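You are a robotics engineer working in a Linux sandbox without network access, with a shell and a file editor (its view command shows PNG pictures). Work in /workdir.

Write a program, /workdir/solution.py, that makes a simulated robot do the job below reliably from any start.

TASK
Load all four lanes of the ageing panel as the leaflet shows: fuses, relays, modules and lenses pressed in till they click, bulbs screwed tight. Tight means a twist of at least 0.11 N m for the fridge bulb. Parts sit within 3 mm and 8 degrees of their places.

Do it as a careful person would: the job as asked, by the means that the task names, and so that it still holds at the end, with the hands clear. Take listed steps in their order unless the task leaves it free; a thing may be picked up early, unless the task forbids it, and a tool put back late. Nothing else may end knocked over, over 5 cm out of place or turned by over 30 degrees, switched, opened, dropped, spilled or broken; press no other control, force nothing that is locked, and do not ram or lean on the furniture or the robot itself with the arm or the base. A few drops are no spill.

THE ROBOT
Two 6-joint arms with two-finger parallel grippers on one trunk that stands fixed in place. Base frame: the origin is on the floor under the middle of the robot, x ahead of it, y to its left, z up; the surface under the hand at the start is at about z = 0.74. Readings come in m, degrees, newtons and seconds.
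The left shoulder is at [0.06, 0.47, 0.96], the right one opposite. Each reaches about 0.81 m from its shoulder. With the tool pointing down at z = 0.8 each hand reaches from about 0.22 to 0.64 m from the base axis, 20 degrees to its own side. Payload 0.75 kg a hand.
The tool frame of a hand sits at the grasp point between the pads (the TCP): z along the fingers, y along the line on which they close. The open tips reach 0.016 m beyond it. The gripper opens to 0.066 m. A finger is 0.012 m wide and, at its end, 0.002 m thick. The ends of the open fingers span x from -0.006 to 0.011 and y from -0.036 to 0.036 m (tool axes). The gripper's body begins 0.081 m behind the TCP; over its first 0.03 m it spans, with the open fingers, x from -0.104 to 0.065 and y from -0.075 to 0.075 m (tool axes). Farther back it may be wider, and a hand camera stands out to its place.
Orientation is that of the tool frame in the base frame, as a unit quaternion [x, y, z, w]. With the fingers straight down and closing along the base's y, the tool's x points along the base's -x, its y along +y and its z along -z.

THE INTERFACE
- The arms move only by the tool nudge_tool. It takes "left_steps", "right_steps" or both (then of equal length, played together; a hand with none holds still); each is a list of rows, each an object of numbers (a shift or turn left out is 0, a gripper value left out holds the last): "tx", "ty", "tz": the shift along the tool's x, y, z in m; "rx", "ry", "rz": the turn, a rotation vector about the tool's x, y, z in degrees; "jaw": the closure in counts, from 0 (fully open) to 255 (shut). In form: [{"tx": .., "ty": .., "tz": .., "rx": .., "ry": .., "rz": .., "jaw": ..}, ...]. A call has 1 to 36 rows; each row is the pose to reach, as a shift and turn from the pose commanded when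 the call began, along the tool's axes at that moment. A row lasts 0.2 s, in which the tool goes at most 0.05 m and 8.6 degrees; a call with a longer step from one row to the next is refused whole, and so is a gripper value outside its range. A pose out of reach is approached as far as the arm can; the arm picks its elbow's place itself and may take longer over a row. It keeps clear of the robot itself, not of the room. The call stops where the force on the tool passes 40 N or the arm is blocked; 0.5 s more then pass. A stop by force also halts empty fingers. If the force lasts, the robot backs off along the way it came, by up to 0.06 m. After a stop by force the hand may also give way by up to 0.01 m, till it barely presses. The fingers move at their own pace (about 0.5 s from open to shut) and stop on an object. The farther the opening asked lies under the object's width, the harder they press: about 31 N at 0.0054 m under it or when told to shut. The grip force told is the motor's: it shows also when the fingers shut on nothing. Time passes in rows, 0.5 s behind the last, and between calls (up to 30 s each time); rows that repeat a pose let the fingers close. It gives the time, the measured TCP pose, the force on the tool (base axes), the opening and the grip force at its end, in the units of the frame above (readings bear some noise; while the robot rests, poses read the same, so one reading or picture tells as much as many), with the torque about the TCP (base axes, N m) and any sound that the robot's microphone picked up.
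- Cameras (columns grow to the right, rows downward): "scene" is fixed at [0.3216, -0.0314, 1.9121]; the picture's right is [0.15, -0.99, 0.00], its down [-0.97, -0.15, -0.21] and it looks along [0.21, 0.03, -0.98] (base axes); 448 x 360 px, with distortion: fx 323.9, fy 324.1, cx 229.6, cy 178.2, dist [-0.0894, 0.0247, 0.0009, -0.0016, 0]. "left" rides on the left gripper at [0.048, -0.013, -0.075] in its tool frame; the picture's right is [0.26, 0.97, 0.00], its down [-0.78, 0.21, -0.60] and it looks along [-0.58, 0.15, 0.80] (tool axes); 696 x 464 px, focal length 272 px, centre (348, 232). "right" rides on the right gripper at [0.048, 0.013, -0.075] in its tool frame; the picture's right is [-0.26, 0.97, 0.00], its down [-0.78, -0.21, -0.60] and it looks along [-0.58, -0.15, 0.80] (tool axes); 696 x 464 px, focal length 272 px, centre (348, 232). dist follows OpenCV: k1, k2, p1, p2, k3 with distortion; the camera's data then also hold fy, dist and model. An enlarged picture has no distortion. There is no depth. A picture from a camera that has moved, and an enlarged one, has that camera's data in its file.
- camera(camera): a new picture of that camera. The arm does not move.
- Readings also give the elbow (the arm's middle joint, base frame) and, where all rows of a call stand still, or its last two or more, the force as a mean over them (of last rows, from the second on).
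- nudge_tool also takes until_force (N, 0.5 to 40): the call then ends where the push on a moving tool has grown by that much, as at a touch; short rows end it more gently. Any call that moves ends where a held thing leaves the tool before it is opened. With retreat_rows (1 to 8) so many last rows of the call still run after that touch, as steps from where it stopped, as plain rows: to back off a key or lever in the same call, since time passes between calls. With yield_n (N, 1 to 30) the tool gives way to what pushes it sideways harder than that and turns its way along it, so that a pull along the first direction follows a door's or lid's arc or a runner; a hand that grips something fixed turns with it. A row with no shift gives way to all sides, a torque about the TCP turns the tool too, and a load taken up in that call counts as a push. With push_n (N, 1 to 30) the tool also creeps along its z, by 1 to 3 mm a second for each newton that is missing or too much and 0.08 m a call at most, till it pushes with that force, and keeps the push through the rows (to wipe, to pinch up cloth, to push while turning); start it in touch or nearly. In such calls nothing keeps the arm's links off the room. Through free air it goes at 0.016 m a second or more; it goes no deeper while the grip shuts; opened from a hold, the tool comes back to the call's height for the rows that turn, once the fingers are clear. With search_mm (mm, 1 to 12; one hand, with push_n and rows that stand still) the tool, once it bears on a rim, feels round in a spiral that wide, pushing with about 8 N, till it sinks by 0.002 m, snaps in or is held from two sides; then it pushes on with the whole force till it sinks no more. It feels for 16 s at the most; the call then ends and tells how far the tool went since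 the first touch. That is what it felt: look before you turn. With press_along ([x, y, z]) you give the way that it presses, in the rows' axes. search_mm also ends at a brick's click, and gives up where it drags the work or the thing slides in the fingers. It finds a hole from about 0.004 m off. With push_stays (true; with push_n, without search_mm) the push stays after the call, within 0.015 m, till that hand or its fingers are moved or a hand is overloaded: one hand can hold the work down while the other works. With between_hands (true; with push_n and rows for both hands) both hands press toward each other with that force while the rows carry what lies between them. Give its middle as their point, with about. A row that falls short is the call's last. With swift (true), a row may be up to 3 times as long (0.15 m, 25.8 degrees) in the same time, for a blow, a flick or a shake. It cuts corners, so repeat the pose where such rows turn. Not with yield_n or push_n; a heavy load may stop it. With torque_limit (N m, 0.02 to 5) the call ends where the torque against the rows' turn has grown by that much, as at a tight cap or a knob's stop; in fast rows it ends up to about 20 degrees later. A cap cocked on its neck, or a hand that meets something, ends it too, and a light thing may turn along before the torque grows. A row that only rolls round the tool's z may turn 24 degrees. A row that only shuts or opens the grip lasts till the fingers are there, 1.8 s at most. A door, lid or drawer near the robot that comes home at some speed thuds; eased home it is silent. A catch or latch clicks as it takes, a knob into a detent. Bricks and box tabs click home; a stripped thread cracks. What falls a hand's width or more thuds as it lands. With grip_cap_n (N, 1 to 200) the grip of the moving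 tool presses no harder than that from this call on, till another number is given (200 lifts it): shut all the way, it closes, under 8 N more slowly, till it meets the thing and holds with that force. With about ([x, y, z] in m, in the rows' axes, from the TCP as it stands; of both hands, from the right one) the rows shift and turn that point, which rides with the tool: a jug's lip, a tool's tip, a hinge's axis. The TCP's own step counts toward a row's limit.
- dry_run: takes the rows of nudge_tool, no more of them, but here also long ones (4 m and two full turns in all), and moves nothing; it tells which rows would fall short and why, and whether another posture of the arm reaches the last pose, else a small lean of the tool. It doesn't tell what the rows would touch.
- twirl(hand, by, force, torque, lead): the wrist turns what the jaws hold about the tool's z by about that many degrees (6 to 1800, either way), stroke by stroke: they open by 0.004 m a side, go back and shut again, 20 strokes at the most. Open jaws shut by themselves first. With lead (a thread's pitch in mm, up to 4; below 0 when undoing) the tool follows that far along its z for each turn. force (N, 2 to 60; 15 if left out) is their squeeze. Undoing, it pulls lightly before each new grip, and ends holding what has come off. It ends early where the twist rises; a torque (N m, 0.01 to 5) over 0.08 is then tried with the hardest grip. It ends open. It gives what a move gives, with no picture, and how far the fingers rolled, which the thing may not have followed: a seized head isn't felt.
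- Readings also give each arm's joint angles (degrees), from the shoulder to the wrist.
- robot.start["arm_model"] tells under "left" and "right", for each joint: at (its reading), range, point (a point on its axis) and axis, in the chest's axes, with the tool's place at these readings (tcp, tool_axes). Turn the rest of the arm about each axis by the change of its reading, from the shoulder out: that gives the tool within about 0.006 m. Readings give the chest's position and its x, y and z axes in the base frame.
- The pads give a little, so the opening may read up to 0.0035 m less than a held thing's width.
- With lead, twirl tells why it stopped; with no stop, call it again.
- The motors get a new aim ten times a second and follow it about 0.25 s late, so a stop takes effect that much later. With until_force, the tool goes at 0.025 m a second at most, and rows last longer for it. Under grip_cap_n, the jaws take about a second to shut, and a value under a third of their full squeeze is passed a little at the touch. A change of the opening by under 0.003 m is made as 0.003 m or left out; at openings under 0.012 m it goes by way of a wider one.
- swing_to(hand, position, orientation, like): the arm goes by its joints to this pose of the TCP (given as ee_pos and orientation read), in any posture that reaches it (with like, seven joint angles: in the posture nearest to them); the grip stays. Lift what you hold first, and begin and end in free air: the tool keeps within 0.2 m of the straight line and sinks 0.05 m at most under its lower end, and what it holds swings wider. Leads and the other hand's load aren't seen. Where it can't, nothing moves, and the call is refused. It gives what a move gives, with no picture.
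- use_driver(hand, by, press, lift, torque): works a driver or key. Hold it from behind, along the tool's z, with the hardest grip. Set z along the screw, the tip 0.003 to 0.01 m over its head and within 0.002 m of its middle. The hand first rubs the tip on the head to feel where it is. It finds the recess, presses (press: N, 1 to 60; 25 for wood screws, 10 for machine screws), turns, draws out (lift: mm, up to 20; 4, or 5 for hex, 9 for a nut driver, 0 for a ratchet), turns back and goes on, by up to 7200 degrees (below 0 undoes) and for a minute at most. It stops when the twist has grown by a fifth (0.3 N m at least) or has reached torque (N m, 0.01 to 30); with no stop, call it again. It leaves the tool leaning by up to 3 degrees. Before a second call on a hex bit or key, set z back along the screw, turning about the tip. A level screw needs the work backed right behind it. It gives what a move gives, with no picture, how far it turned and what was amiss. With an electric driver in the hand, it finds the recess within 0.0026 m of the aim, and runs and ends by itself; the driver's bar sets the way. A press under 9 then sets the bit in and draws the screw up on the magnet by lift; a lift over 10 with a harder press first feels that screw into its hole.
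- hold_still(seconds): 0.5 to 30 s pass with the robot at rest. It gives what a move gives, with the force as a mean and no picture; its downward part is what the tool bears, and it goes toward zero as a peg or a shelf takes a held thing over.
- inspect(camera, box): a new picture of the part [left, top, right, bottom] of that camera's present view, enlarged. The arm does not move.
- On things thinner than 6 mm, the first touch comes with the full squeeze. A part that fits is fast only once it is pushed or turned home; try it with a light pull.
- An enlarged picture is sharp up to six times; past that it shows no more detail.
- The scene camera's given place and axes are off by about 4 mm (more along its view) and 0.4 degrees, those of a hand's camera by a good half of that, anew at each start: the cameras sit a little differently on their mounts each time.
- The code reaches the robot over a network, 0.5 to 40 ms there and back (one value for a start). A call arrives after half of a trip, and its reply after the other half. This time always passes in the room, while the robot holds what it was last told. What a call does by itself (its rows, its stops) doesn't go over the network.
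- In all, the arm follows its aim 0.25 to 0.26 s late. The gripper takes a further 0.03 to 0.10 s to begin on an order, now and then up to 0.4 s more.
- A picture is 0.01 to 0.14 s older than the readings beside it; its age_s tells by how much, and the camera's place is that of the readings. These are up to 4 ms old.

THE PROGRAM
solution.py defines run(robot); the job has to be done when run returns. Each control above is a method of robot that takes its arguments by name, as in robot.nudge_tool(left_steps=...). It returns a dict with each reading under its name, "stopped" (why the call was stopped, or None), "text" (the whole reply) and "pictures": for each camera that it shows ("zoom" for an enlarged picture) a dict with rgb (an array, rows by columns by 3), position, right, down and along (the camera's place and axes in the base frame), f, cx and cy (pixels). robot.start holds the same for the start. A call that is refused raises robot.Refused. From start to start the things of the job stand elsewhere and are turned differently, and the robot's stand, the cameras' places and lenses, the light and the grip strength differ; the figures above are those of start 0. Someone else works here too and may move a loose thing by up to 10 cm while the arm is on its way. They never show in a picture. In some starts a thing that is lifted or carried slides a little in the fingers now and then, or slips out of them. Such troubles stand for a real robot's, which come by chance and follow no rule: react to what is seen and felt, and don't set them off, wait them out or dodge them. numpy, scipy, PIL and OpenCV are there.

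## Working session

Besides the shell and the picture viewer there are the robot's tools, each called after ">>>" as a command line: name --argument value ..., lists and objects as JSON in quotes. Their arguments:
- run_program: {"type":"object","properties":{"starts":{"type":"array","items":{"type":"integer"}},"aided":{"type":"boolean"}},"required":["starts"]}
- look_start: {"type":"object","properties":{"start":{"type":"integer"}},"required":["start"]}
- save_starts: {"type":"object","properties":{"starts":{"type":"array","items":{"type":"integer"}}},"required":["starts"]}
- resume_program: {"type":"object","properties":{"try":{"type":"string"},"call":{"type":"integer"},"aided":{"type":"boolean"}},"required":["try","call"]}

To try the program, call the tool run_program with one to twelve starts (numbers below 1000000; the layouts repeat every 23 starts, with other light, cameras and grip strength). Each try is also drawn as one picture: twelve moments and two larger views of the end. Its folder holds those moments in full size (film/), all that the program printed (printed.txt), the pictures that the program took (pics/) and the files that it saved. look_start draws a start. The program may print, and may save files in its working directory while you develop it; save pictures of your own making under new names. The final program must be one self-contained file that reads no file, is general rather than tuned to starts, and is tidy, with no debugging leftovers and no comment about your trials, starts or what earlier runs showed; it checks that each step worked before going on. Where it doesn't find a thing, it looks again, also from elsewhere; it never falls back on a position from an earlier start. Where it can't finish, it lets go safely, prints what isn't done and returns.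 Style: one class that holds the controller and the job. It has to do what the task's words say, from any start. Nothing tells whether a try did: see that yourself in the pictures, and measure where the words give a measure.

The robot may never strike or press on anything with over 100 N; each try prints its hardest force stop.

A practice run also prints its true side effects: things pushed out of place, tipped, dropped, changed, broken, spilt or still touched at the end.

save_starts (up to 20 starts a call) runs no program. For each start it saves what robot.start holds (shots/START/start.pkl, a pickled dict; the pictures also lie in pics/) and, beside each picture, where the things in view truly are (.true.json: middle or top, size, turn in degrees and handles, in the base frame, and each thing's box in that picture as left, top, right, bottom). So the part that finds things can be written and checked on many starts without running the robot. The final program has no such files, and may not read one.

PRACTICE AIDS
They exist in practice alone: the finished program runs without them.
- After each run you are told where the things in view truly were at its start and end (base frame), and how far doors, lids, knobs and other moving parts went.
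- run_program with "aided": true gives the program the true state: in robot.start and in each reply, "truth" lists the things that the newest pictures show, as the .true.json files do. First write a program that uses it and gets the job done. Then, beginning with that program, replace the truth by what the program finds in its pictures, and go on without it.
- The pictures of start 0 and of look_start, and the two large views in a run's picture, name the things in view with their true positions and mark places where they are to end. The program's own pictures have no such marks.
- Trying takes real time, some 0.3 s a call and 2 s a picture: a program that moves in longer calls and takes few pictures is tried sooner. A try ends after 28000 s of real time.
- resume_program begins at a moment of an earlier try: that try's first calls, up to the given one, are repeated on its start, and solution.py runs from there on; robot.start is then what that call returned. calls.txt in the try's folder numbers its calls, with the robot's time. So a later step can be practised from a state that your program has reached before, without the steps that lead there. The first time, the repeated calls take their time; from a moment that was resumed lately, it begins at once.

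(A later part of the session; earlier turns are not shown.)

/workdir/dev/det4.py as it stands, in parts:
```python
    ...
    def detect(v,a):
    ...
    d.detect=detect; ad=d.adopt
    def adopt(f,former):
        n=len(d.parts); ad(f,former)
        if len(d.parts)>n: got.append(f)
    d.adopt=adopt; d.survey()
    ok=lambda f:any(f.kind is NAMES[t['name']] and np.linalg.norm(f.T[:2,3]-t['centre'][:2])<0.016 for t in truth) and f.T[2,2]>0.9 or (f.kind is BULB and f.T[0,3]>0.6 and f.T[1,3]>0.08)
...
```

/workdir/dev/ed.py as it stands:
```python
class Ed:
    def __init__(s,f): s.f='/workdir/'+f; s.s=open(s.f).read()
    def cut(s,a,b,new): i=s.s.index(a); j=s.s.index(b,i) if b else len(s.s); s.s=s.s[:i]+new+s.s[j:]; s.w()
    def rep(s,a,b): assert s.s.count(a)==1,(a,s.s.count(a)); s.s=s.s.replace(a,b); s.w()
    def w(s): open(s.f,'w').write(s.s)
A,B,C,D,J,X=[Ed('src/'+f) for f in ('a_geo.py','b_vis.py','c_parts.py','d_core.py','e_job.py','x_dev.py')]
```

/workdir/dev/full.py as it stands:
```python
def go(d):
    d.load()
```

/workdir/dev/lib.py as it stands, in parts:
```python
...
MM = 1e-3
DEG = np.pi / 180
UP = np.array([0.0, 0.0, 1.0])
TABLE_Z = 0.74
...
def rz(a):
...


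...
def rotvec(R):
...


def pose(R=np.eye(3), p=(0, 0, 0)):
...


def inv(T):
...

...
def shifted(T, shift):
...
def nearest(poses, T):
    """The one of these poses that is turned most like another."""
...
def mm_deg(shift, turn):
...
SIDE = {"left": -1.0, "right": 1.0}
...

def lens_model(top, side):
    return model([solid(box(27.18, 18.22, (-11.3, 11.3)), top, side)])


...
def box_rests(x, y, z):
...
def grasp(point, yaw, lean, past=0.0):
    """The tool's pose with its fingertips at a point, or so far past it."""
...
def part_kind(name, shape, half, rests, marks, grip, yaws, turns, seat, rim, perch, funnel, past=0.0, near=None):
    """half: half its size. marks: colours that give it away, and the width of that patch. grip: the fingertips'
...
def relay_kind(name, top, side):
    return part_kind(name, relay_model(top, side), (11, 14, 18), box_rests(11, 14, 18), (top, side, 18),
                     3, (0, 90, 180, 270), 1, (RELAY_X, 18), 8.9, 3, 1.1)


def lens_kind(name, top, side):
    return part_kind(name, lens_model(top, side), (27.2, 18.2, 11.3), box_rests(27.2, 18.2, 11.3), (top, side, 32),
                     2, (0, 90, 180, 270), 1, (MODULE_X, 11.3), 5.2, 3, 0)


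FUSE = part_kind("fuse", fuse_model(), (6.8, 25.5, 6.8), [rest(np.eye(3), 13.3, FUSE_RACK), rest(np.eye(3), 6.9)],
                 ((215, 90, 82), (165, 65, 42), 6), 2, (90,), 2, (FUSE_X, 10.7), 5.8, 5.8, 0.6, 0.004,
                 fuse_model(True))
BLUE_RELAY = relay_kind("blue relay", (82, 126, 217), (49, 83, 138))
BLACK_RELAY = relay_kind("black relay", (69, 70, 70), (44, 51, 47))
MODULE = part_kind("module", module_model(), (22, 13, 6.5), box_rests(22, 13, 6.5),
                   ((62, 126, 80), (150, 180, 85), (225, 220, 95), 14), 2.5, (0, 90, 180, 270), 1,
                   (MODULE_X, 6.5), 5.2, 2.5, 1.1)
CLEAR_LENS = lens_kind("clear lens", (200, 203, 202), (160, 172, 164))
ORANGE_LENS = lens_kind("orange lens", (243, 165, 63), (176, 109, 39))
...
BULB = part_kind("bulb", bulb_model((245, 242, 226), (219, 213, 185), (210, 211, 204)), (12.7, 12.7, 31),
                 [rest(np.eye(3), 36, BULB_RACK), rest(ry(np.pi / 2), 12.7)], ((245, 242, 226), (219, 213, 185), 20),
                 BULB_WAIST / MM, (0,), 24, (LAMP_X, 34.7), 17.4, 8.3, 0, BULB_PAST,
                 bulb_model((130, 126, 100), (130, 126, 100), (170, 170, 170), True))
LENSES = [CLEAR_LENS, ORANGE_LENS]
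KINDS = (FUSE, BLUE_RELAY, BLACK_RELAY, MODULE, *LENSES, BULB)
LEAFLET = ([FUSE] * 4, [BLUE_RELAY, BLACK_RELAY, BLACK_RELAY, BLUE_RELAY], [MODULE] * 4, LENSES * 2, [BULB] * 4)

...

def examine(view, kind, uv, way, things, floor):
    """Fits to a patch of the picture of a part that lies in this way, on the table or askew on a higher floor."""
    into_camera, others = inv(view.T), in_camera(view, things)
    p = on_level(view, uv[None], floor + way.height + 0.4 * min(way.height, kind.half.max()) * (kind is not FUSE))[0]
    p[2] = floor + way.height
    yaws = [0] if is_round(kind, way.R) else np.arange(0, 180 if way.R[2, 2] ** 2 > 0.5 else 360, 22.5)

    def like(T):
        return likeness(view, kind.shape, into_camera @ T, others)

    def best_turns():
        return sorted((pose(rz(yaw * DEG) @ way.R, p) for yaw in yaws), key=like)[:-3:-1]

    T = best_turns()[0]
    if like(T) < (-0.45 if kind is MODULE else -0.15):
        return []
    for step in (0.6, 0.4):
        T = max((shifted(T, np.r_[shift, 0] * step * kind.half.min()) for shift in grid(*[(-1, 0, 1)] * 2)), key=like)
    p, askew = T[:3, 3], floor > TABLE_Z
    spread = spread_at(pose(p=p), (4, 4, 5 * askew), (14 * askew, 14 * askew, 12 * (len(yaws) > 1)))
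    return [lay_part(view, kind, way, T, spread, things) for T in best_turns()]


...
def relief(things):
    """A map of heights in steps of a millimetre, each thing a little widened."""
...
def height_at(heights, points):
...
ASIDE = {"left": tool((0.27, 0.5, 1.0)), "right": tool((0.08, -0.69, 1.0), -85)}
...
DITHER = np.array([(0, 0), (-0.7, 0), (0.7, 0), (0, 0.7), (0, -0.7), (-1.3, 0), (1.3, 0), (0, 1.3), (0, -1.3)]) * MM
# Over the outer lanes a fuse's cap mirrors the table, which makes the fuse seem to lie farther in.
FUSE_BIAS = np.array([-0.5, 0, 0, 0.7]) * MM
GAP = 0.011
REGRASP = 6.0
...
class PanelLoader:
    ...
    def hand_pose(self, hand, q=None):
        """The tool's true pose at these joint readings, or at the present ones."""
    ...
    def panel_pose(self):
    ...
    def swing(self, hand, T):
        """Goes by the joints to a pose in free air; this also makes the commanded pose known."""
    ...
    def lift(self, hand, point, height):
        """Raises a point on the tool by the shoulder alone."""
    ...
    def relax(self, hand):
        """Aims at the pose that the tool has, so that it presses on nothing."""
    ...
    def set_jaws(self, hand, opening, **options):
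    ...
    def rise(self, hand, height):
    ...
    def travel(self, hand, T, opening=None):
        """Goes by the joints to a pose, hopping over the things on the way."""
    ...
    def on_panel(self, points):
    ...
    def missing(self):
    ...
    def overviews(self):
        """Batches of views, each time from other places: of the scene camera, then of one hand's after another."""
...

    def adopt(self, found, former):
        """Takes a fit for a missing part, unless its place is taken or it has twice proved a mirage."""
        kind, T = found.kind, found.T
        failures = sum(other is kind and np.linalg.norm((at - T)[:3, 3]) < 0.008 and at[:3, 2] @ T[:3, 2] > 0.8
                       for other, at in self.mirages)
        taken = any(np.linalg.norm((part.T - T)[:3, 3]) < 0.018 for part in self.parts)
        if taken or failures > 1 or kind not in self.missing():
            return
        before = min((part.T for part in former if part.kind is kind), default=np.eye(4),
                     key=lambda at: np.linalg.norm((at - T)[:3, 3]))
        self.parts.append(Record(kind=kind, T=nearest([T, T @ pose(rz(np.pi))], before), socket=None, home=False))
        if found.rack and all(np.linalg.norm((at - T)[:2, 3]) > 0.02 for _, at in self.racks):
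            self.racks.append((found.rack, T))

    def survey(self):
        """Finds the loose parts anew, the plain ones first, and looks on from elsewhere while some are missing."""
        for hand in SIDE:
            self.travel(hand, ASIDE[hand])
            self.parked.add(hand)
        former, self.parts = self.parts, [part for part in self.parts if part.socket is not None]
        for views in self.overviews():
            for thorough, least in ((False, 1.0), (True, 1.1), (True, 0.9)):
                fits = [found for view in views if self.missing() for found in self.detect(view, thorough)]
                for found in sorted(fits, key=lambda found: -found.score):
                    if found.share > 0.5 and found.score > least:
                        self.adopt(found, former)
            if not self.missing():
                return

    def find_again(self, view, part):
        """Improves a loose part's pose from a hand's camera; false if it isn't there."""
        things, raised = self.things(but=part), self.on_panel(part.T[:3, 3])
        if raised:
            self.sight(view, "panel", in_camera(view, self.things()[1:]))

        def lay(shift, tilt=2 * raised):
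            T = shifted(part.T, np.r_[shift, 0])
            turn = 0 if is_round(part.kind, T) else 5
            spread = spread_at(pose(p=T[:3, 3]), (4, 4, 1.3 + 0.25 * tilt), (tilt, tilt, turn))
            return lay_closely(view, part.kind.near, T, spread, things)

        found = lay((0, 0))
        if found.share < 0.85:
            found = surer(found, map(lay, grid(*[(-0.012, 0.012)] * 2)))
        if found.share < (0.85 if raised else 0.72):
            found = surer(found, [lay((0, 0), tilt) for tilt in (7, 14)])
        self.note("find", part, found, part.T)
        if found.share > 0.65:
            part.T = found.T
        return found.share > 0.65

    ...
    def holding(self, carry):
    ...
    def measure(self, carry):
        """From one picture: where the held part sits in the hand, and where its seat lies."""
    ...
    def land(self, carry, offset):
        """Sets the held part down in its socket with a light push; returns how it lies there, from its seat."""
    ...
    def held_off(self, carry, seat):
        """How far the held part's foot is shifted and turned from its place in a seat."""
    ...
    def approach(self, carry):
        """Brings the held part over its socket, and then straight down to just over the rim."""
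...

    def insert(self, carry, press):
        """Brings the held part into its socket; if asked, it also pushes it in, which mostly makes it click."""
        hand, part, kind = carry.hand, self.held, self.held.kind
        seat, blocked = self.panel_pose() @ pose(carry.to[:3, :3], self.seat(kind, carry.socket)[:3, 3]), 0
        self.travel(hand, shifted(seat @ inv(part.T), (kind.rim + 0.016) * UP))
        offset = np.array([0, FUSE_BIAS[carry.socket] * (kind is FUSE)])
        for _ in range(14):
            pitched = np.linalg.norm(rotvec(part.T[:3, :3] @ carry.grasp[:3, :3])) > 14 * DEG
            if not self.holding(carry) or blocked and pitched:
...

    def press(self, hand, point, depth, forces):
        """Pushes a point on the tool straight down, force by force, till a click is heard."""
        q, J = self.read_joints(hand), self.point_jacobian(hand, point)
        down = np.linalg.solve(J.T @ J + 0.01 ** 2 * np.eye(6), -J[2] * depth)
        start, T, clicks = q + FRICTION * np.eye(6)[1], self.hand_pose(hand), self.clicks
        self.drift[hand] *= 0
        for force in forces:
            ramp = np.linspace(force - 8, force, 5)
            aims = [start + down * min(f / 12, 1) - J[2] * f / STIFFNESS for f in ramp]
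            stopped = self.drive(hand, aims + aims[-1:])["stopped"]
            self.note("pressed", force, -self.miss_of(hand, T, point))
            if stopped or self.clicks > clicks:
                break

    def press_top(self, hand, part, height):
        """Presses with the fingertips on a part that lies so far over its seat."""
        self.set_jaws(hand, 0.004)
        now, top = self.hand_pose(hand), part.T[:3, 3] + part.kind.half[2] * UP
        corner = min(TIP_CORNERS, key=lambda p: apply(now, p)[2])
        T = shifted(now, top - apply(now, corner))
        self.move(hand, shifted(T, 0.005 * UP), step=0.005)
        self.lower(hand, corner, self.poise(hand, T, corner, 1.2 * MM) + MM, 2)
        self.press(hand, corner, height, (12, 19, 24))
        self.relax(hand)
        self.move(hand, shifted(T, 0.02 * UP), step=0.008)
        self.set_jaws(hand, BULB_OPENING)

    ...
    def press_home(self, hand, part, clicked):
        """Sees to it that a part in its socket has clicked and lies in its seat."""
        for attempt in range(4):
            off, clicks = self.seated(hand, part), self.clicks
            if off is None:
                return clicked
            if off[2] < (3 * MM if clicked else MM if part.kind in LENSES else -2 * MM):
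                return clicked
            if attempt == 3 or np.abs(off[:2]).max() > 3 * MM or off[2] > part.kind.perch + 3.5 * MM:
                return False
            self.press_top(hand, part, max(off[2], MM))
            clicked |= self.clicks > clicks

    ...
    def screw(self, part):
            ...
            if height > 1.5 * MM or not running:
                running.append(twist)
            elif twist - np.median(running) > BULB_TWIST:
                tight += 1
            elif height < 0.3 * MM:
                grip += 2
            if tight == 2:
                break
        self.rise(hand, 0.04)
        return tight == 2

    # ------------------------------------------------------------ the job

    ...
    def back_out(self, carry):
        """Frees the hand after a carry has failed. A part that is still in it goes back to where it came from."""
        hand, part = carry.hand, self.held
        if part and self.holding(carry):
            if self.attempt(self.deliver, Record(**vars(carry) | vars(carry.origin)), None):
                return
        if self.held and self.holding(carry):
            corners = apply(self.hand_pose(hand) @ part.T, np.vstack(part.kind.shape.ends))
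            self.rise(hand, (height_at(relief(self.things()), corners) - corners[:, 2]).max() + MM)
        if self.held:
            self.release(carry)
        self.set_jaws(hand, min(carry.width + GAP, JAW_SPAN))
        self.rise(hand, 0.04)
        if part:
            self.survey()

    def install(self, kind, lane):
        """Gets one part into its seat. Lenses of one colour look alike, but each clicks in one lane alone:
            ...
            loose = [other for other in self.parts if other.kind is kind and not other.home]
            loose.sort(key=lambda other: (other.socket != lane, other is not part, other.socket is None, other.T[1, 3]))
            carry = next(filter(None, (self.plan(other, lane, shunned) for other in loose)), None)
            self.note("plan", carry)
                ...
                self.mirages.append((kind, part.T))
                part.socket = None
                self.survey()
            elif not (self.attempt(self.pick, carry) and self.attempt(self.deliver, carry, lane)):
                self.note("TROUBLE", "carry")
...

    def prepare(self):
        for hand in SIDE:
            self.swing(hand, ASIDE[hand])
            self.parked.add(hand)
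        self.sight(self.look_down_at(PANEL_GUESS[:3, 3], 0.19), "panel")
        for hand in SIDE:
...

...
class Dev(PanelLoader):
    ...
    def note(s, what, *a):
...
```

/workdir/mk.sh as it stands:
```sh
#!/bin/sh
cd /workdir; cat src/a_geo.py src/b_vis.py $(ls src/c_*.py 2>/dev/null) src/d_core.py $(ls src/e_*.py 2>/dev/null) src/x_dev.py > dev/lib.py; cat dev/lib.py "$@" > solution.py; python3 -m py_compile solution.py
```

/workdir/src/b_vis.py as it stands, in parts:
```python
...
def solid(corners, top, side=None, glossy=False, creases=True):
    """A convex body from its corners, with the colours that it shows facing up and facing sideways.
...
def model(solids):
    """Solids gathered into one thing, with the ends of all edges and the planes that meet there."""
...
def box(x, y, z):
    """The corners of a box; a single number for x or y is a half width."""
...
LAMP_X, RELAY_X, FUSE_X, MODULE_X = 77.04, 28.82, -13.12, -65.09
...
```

View /workdir/v/a.png

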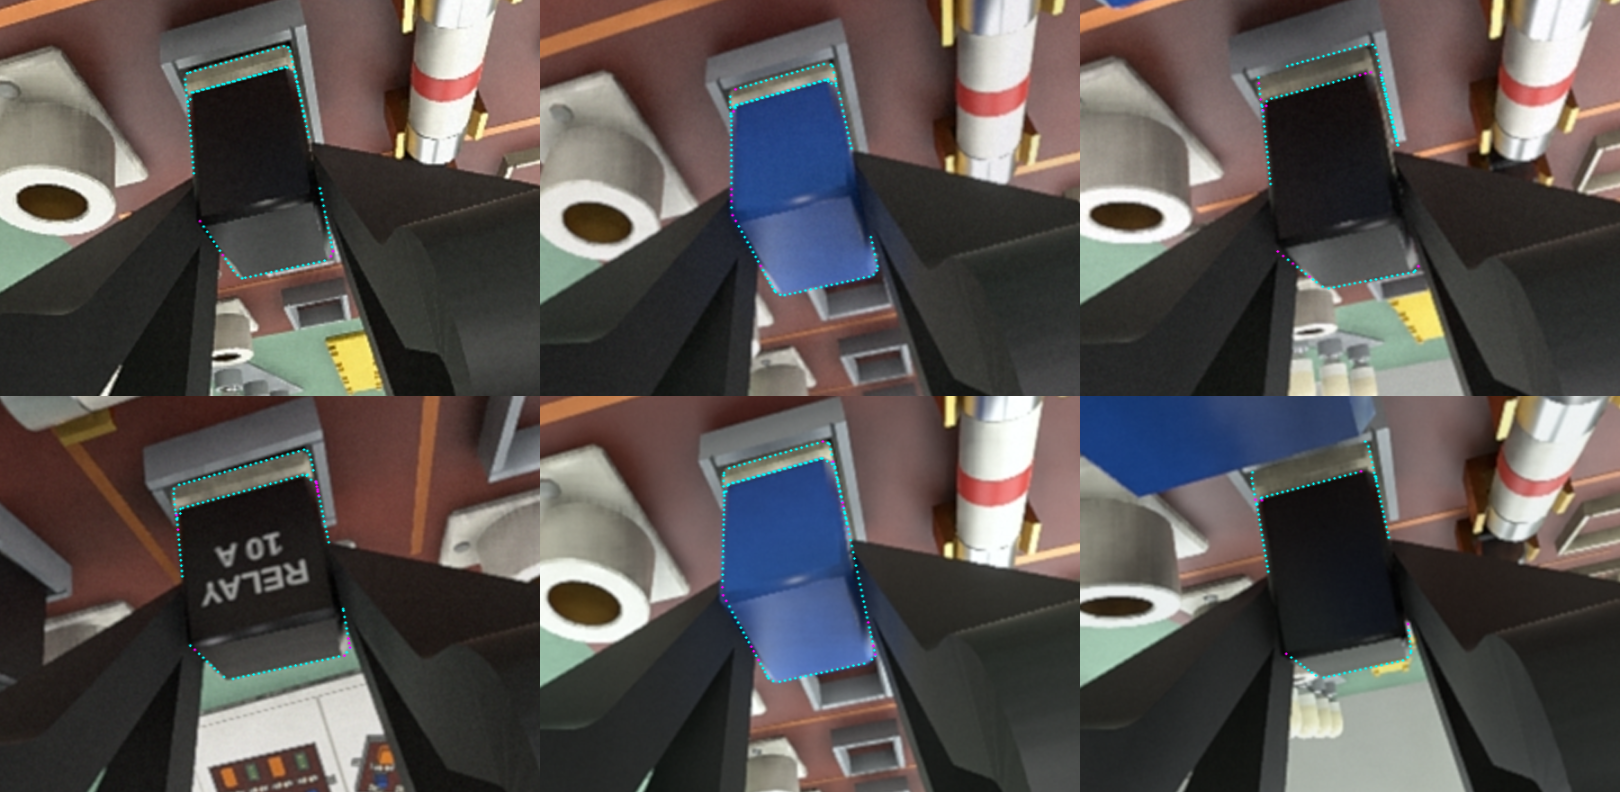

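```bash
cd /workdir && PYTHONPATH=dev:$PYTHONPATH python3 - <<'EOF'
from ed import *
C.rep('''def lens_model(top, side):
    return model([solid(box(27.18, 18.22, (-11.3, 11.3)), top, side)])''','''def lens_model(top, side, creases):
    return model([solid(box(27.18, 18.22, (-11.3, 11.3)), top, side, creases=creases)])''')
C.cut("def lens_kind(","FUSE = part_kind",'''def lens_kind(name, top, side):
    return part_kind(name, lens_model(top, side, False), (27.2, 18.2, 11.3), box_rests(27.2, 18.2, 11.3),
                     (top, side, 32), 2, (0, 90, 180, 270), 1, (MODULE_X, 11.3), 5.2, 3, 0,
                     near=lens_model(top, side, True))


''')
C.rep("1, (RELAY_X, 18), 8.9, 3, 1.1)","1, (RELAY_X, 18), 8.9, 3, 0.7)")
C.rep("(MODULE_X, 6.5), 5.2, 2.5, 1.1)","(MODULE_X, 6.5), 5.2, 2.5, 0.9)")
J.cut("    def adopt(","    def find_again",'''    def adopt(self, found, former):
        """Takes a fit for a missing part, unless its place is taken or it has twice proved a mirage."""
        kind, T = found.kind, found.T
        failures = sum(other is kind and alike(at, T) for other, at in self.mirages)
        taken = any(np.linalg.norm((part.T - T)[:3, 3]) < 0.018 for part in self.parts)
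        if taken or failures > 1 or kind not in self.missing():
            return
        if kind.rests[0].rack is None and height_at(relief(self.racks), T[:3, 3]) > TABLE_Z + MM:
            return
        part = Record(kind=kind, T=T, socket=None, home=False)
        for before in former:
            if before.kind is kind and alike(before.T, T):
                part.T, part.socket = nearest([T, T @ pose(rz(np.pi))], before.T), before.socket
        self.parts.append(part)
        if found.rack and all(np.linalg.norm((at - T)[:2, 3]) > 0.02 for _, at in self.racks):
            self.racks.append((found.rack, T))

    def survey(self, doubtful):
        """Looks for the missing parts, and anew for the doubtful ones: for the plain ones first, and on from
        elsewhere while some are missing."""
        for hand in SIDE:
            self.travel(hand, ASIDE[hand])
            self.parked.add(hand)
        self.parts = [part for part in self.parts if all(part is not other for other in doubtful)]
        for views in self.overviews():
            for thorough, least in ((False, 1.0), (True, 1.1), (True, 0.9)):
                fits = [found for view in views if self.missing() for found in self.detect(view, thorough)]
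                for found in sorted(fits, key=lambda found: (found.rack is None, -found.score)):
                    if found.share > 0.5 and found.score > least:
                        self.adopt(found, doubtful)
            if not self.missing():
                return
        for part in doubtful:
            self.adopt(Record(kind=part.kind, T=part.T, rack=None), doubtful)

''')
C.rep('''def examine(''','''def alike(A, B):
    """Whether two poses of a part have about the same place and the same side up."""
    return np.linalg.norm((A - B)[:3, 3]) < 0.01 and abs(A[2, :3] @ B[2, :3]) > 0.8


def examine(''')
D.rep('''# Over the outer lanes a fuse's cap mirrors the table, which makes the fuse seem to lie farther in.
FUSE_BIAS = np.array([-0.5, 0, 0, 0.7]) * MM
''','''FUSE_BIAS, RELAY_BIAS, FRAME_BIAS = np.array([-0.5, 0, 0, 0.7]) * MM, 0.5 * MM, np.array([-0.5, -0.4]) * MM
''')
J.cut("    def insert(","    def press(self",'''    def bias(self, carry):
        """How far off its seat a held part seems to be when it is in line with its socket. A fuse's caps mirror
        the table over the outer lanes, and a relay's foot is seen from one side only."""
        if carry.part.kind is FUSE:
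            return np.array([0, FUSE_BIAS[carry.socket]])
        if carry.part.kind in RELAYS:
            return RELAY_BIAS * np.cross((carry.to @ carry.grasp)[:3, 1], UP)[:2]
        return FRAME_BIAS * (carry.part.kind is not BULB)

    def insert(self, carry, press):
        """Brings the held part into its socket; if asked, it also pushes it in, which mostly makes it click."""
        hand, part, kind = carry.hand, self.held, self.held.kind
        seat, blocked = self.panel_pose() @ pose(carry.to[:3, :3], self.seat(kind, carry.socket)[:3, 3]), 0
        self.travel(hand, shifted(seat @ inv(part.T), (kind.rim + 0.016) * UP))
        offset = self.bias(carry)
        for attempt in range(14):
            pitched = np.linalg.norm(rotvec(part.T[:3, :3] @ carry.grasp[:3, :3])) > 14 * DEG
            if not self.holding(carry) or blocked and pitched:
                return False
            if (np.abs(self.held_off(carry, seat)) > mm_deg((4, 4, kind.rim / MM + 8), 2.5)).any():
                self.approach(carry)
            off = self.land(carry, offset)
            self.note("off", off)
            sunk, miss = kind.rim - off[2], np.abs(off[:2] - offset).max()
            if not self.holding(carry):
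                return False
            if kind is BULB:
                if sunk > 5 * MM:
                    return True
                blocked += 1
                offset = DITHER[blocked % len(DITHER)]
            elif not press:
                if miss < 1.6 * MM and sunk > -3 * MM:
                    return True
            elif sunk > 1.5 * MM or miss < kind.funnel + 0.04 * MM * attempt and sunk > -3 * MM:
                tipped = self.push_in(carry, off)
                if tipped is None:
                    return True
                blocked += 1
                offset = self.bias(carry) + DITHER[blocked % len(DITHER)]
                if np.linalg.norm(tipped) > 2 * DEG:
                    offset = np.clip(off[:2] + 1.2 * MM * tipped / np.linalg.norm(tipped), -2.5 * MM, 2.5 * MM)
            self.relax(hand)
            self.lift(hand, part.T[:3, 3], max(kind.rim - self.held_off(carry, seat)[2], 0) + 0.004)
        return False

    def push_in(self, carry, landed):
        """Presses the held part on from where it has landed. If it is caught on a rim or a stop, it tips toward
        the opening, and that tilt is returned."""
        hand, part, clicks, off = carry.hand, self.held, self.clicks, landed
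        for force in (12, 20):
            self.press(hand, part.T[:3, 3], max(off[2], 0), (force,))
            if self.clicks == clicks:
                off = self.held_off(carry, self.measure(carry))
                self.note("after", off)
            if self.clicks > clicks:
                return None
            if part.kind is FUSE:
                caught = abs(off[3]) > 2.8 * DEG
            else:
                play = 4 * DEG if off[2] > 5 * MM else 9 * DEG
                caught = part.kind.rim - off[2] < 1.3 * MM or np.linalg.norm(off[3:5]) > play
            if caught:
                return np.cross(off[3:] - landed[3:], UP)[:2] * [part.kind is not FUSE, 1]
        return None

''')
C.rep("LENSES = [CLEAR_LENS, ORANGE_LENS]\nKINDS = (FUSE, BLUE_RELAY, BLACK_RELAY, MODULE, *LENSES, BULB)\nLEAFLET = ([FUSE] * 4, [BLUE_RELAY, BLACK_RELAY, BLACK_RELAY, BLUE_RELAY], [MODULE] * 4, LENSES * 2, [BULB] * 4)",
"RELAYS, LENSES = [BLUE_RELAY, BLACK_RELAY], [CLEAR_LENS, ORANGE_LENS]\nKINDS = (FUSE, *RELAYS, MODULE, *LENSES, BULB)\nLEAFLET = ([FUSE] * 4, RELAYS + RELAYS[::-1], [MODULE] * 4, LENSES * 2, [BULB] * 4)")
J.rep('''        """Presses with the fingertips on a part that lies so far over its seat."""
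        self.set_jaws(hand, 0.004)
        now, top = self.hand_pose(hand), part.T[:3, 3] + part.kind.half[2] * UP
''','''        """Presses with the fingertips on a part that lies so far over its seat; on its raised side if it leans."""
        self.set_jaws(hand, 0.004)
        raised = (UP - part.T[:3, 2]) * (part.kind is not FUSE)
        now, top = self.hand_pose(hand), part.T[:3, 3] + part.kind.half[2] * (UP + raised)
''')
J.rep('''            if attempt == 3 or np.abs(off[:2]).max() > 3 * MM or off[2] > part.kind.perch + 3.5 * MM:
                return False
''','''            tilt = np.linalg.norm(off[3:4] if part.kind is FUSE else off[3:5])
            if attempt == 3 or np.abs(off[:2]).max() > 3 * MM or off[2] > part.kind.perch + 3.5 * MM or tilt > 11 * DEG:
                return False
''')
J.rep('''        self.rise(hand, 0.04)
        if part:
            self.survey()
''','''        self.rise(hand, 0.04)
        self.survey([carry.part])
''')
J.rep('''            loose.sort(key=lambda other: (other.socket != lane, other is not part, other.socket is None, other.T[1, 3]))
''','''            loose.sort(key=lambda other: (other.socket != lane, not self.on_panel(other.T[:3, 3]), other is not part,
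                                          other.T[1, 3]))
''')
J.rep('''                self.survey()
                return False
''','''                self.survey([other for other in self.parts if other.socket is None])
                return False
''')
J.rep('''                part.socket = None
                self.survey()
''','''                self.survey([part])
''')
J.rep('''            self.swing(hand, ASIDE[hand])
        self.survey()
''','''            self.swing(hand, ASIDE[hand])
        self.survey([])
''')
EOF
./mk.sh dev/full.py; sed -i 's/d.survey()/d.survey([])/' dev/det4.py; (python3 dev/det4.py 0 039 041 > /tmp/a0 & python3 dev/det4.py 1 039 041 > /tmp/a1; wait); cat /tmp/a0 /tmp/a1
```

```text
039_start10 18 16 t 74 [0, 18] 20 low [(1.09, 'fuse'), (1.12, 'fuse'), (1.15, 'fuse')] WRONG [] false [(0.84, 'black relay'), (0.8, 'black relay')]
039_start12 18 17 t 40 [0] 20 low [(1.18, 'module'), (1.29, 'black relay'), (1.34, 'fuse')] WRONG [] false [(0.9, 'orange lens'), (0.9, 'orange lens')]
039_start14 18 16 t 31 [0] 20 low [(1.28, 'black relay'), (1.39, 'fuse'), (1.4, 'fuse')] WRONG [] false [(1.0, 'orange lens'), (0.95, 'orange lens')]
039_start16 18 16 t 39 [0] 20 low [(1.24, 'module'), (1.32, 'fuse'), (1.32, 'fuse')] WRONG [] false [(1.09, 'orange lens'), (0.95, 'clear lens')]
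039_start6 18 16 t 39 [0] 20 low [(1.28, 'fuse'), (1.29, 'fuse'), (1.3, 'module')] WRONG [] false [(1.13, 'clear lens'), (0.87, 'clear lens')]
039_start8 18 16 t 40 [0] 20 low [(1.09, 'module'), (1.21, 'module'), (1.27, 'fuse')] WRONG [] false [(1.37, 'orange lens'), (1.11, 'orange lens')]
041_start11 18 17 t 37 [0] 20 low [(1.29, 'fuse'), (1.32, 'fuse'), (1.33, 'fuse')] WRONG [] false [(1.32, 'orange lens'), (1.13, 'orange lens')]
041_start6 18 16 t 31 [0] 20 low [(1.26, 'fuse'), (1.27, 'fuse'), (1.3, 'fuse')] WRONG [] false [(1.19, 'clear lens'), (0.92, 'clear lens')]
039_start11 18 17 t 40 [0] 20 low [(1.31, 'fuse'), (1.34, 'fuse'), (1.36, 'fuse')] WRONG [] false [(1.35, 'orange lens'), (1.18, 'orange lens')]
039_start13 18 16 t 36 [0] 20 low [(1.3, 'fuse'), (1.34, 'fuse'), (1.36, 'fuse')] WRONG [] false [(0.86, 'orange lens'), (0.83, 'orange lens')]
039_start15 18 16 t 39 [0] 20 low [(1.08, 'module'), (1.09, 'module'), (1.1, 'module')] WRONG [] false [(1.25, 'orange lens'), (1.19, 'blue relay')]
039_start19 18 16 t 44 [0] 20 low [(1.13, 'module'), (1.29, 'fuse'), (1.33, 'fuse')] WRONG [] false [(0.89, 'orange lens'), (0.84, 'orange lens')]
039_start7 18 17 t 36 [0] 20 low [(1.03, 'module'), (1.25, 'blue relay'), (1.32, 'fuse')] WRONG [] false [(1.41, 'orange lens'), (1.38, 'orange lens')]
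039_start9 18 16 t 38 [0] 20 low [(1.16, 'module'), (1.29, 'fuse'), (1.29, 'fuse')] WRONG [] false [(0.95, 'orange lens'), (0.94, 'clear lens')]
041_start13 18 16 t 40 [0] 20 low [(1.3, 'fuse'), (1.33, 'fuse'), (1.35, 'fuse')] WRONG [] false [(0.86, 'orange lens'), (0.77, 'orange lens')]
041_start7 18 17 t 39 [0] 20 low [(1.01, 'module'), (1.31, 'fuse'), (1.34, 'blue relay')] WRONG [] false [(1.43, 'orange lens'), (1.4, 'orange lens')]
```

```bash
cd /workdir && ./mk.sh dev/full.py && grep -n "def survey\|self.survey\|def bias" solution.py && tail -3 solution.py && ls runs | tail -3
```

```text
759:        self.surveys = 0
1107:        shift = np.r_[35 * DITHER[self.surveys % len(DITHER)], 0]
1108:        self.surveys += 1
1133:    def survey(self, doubtful):
1352:    def bias(self, carry):
1596:        self.survey([carry.part])
1610:                self.survey([other for other in self.parts if other.socket is None])
1616:                self.survey([part])
1635:        self.survey([])
    finally: d.save()
def go(d):
    d.load()
041_start13
041_start6
041_start7
```

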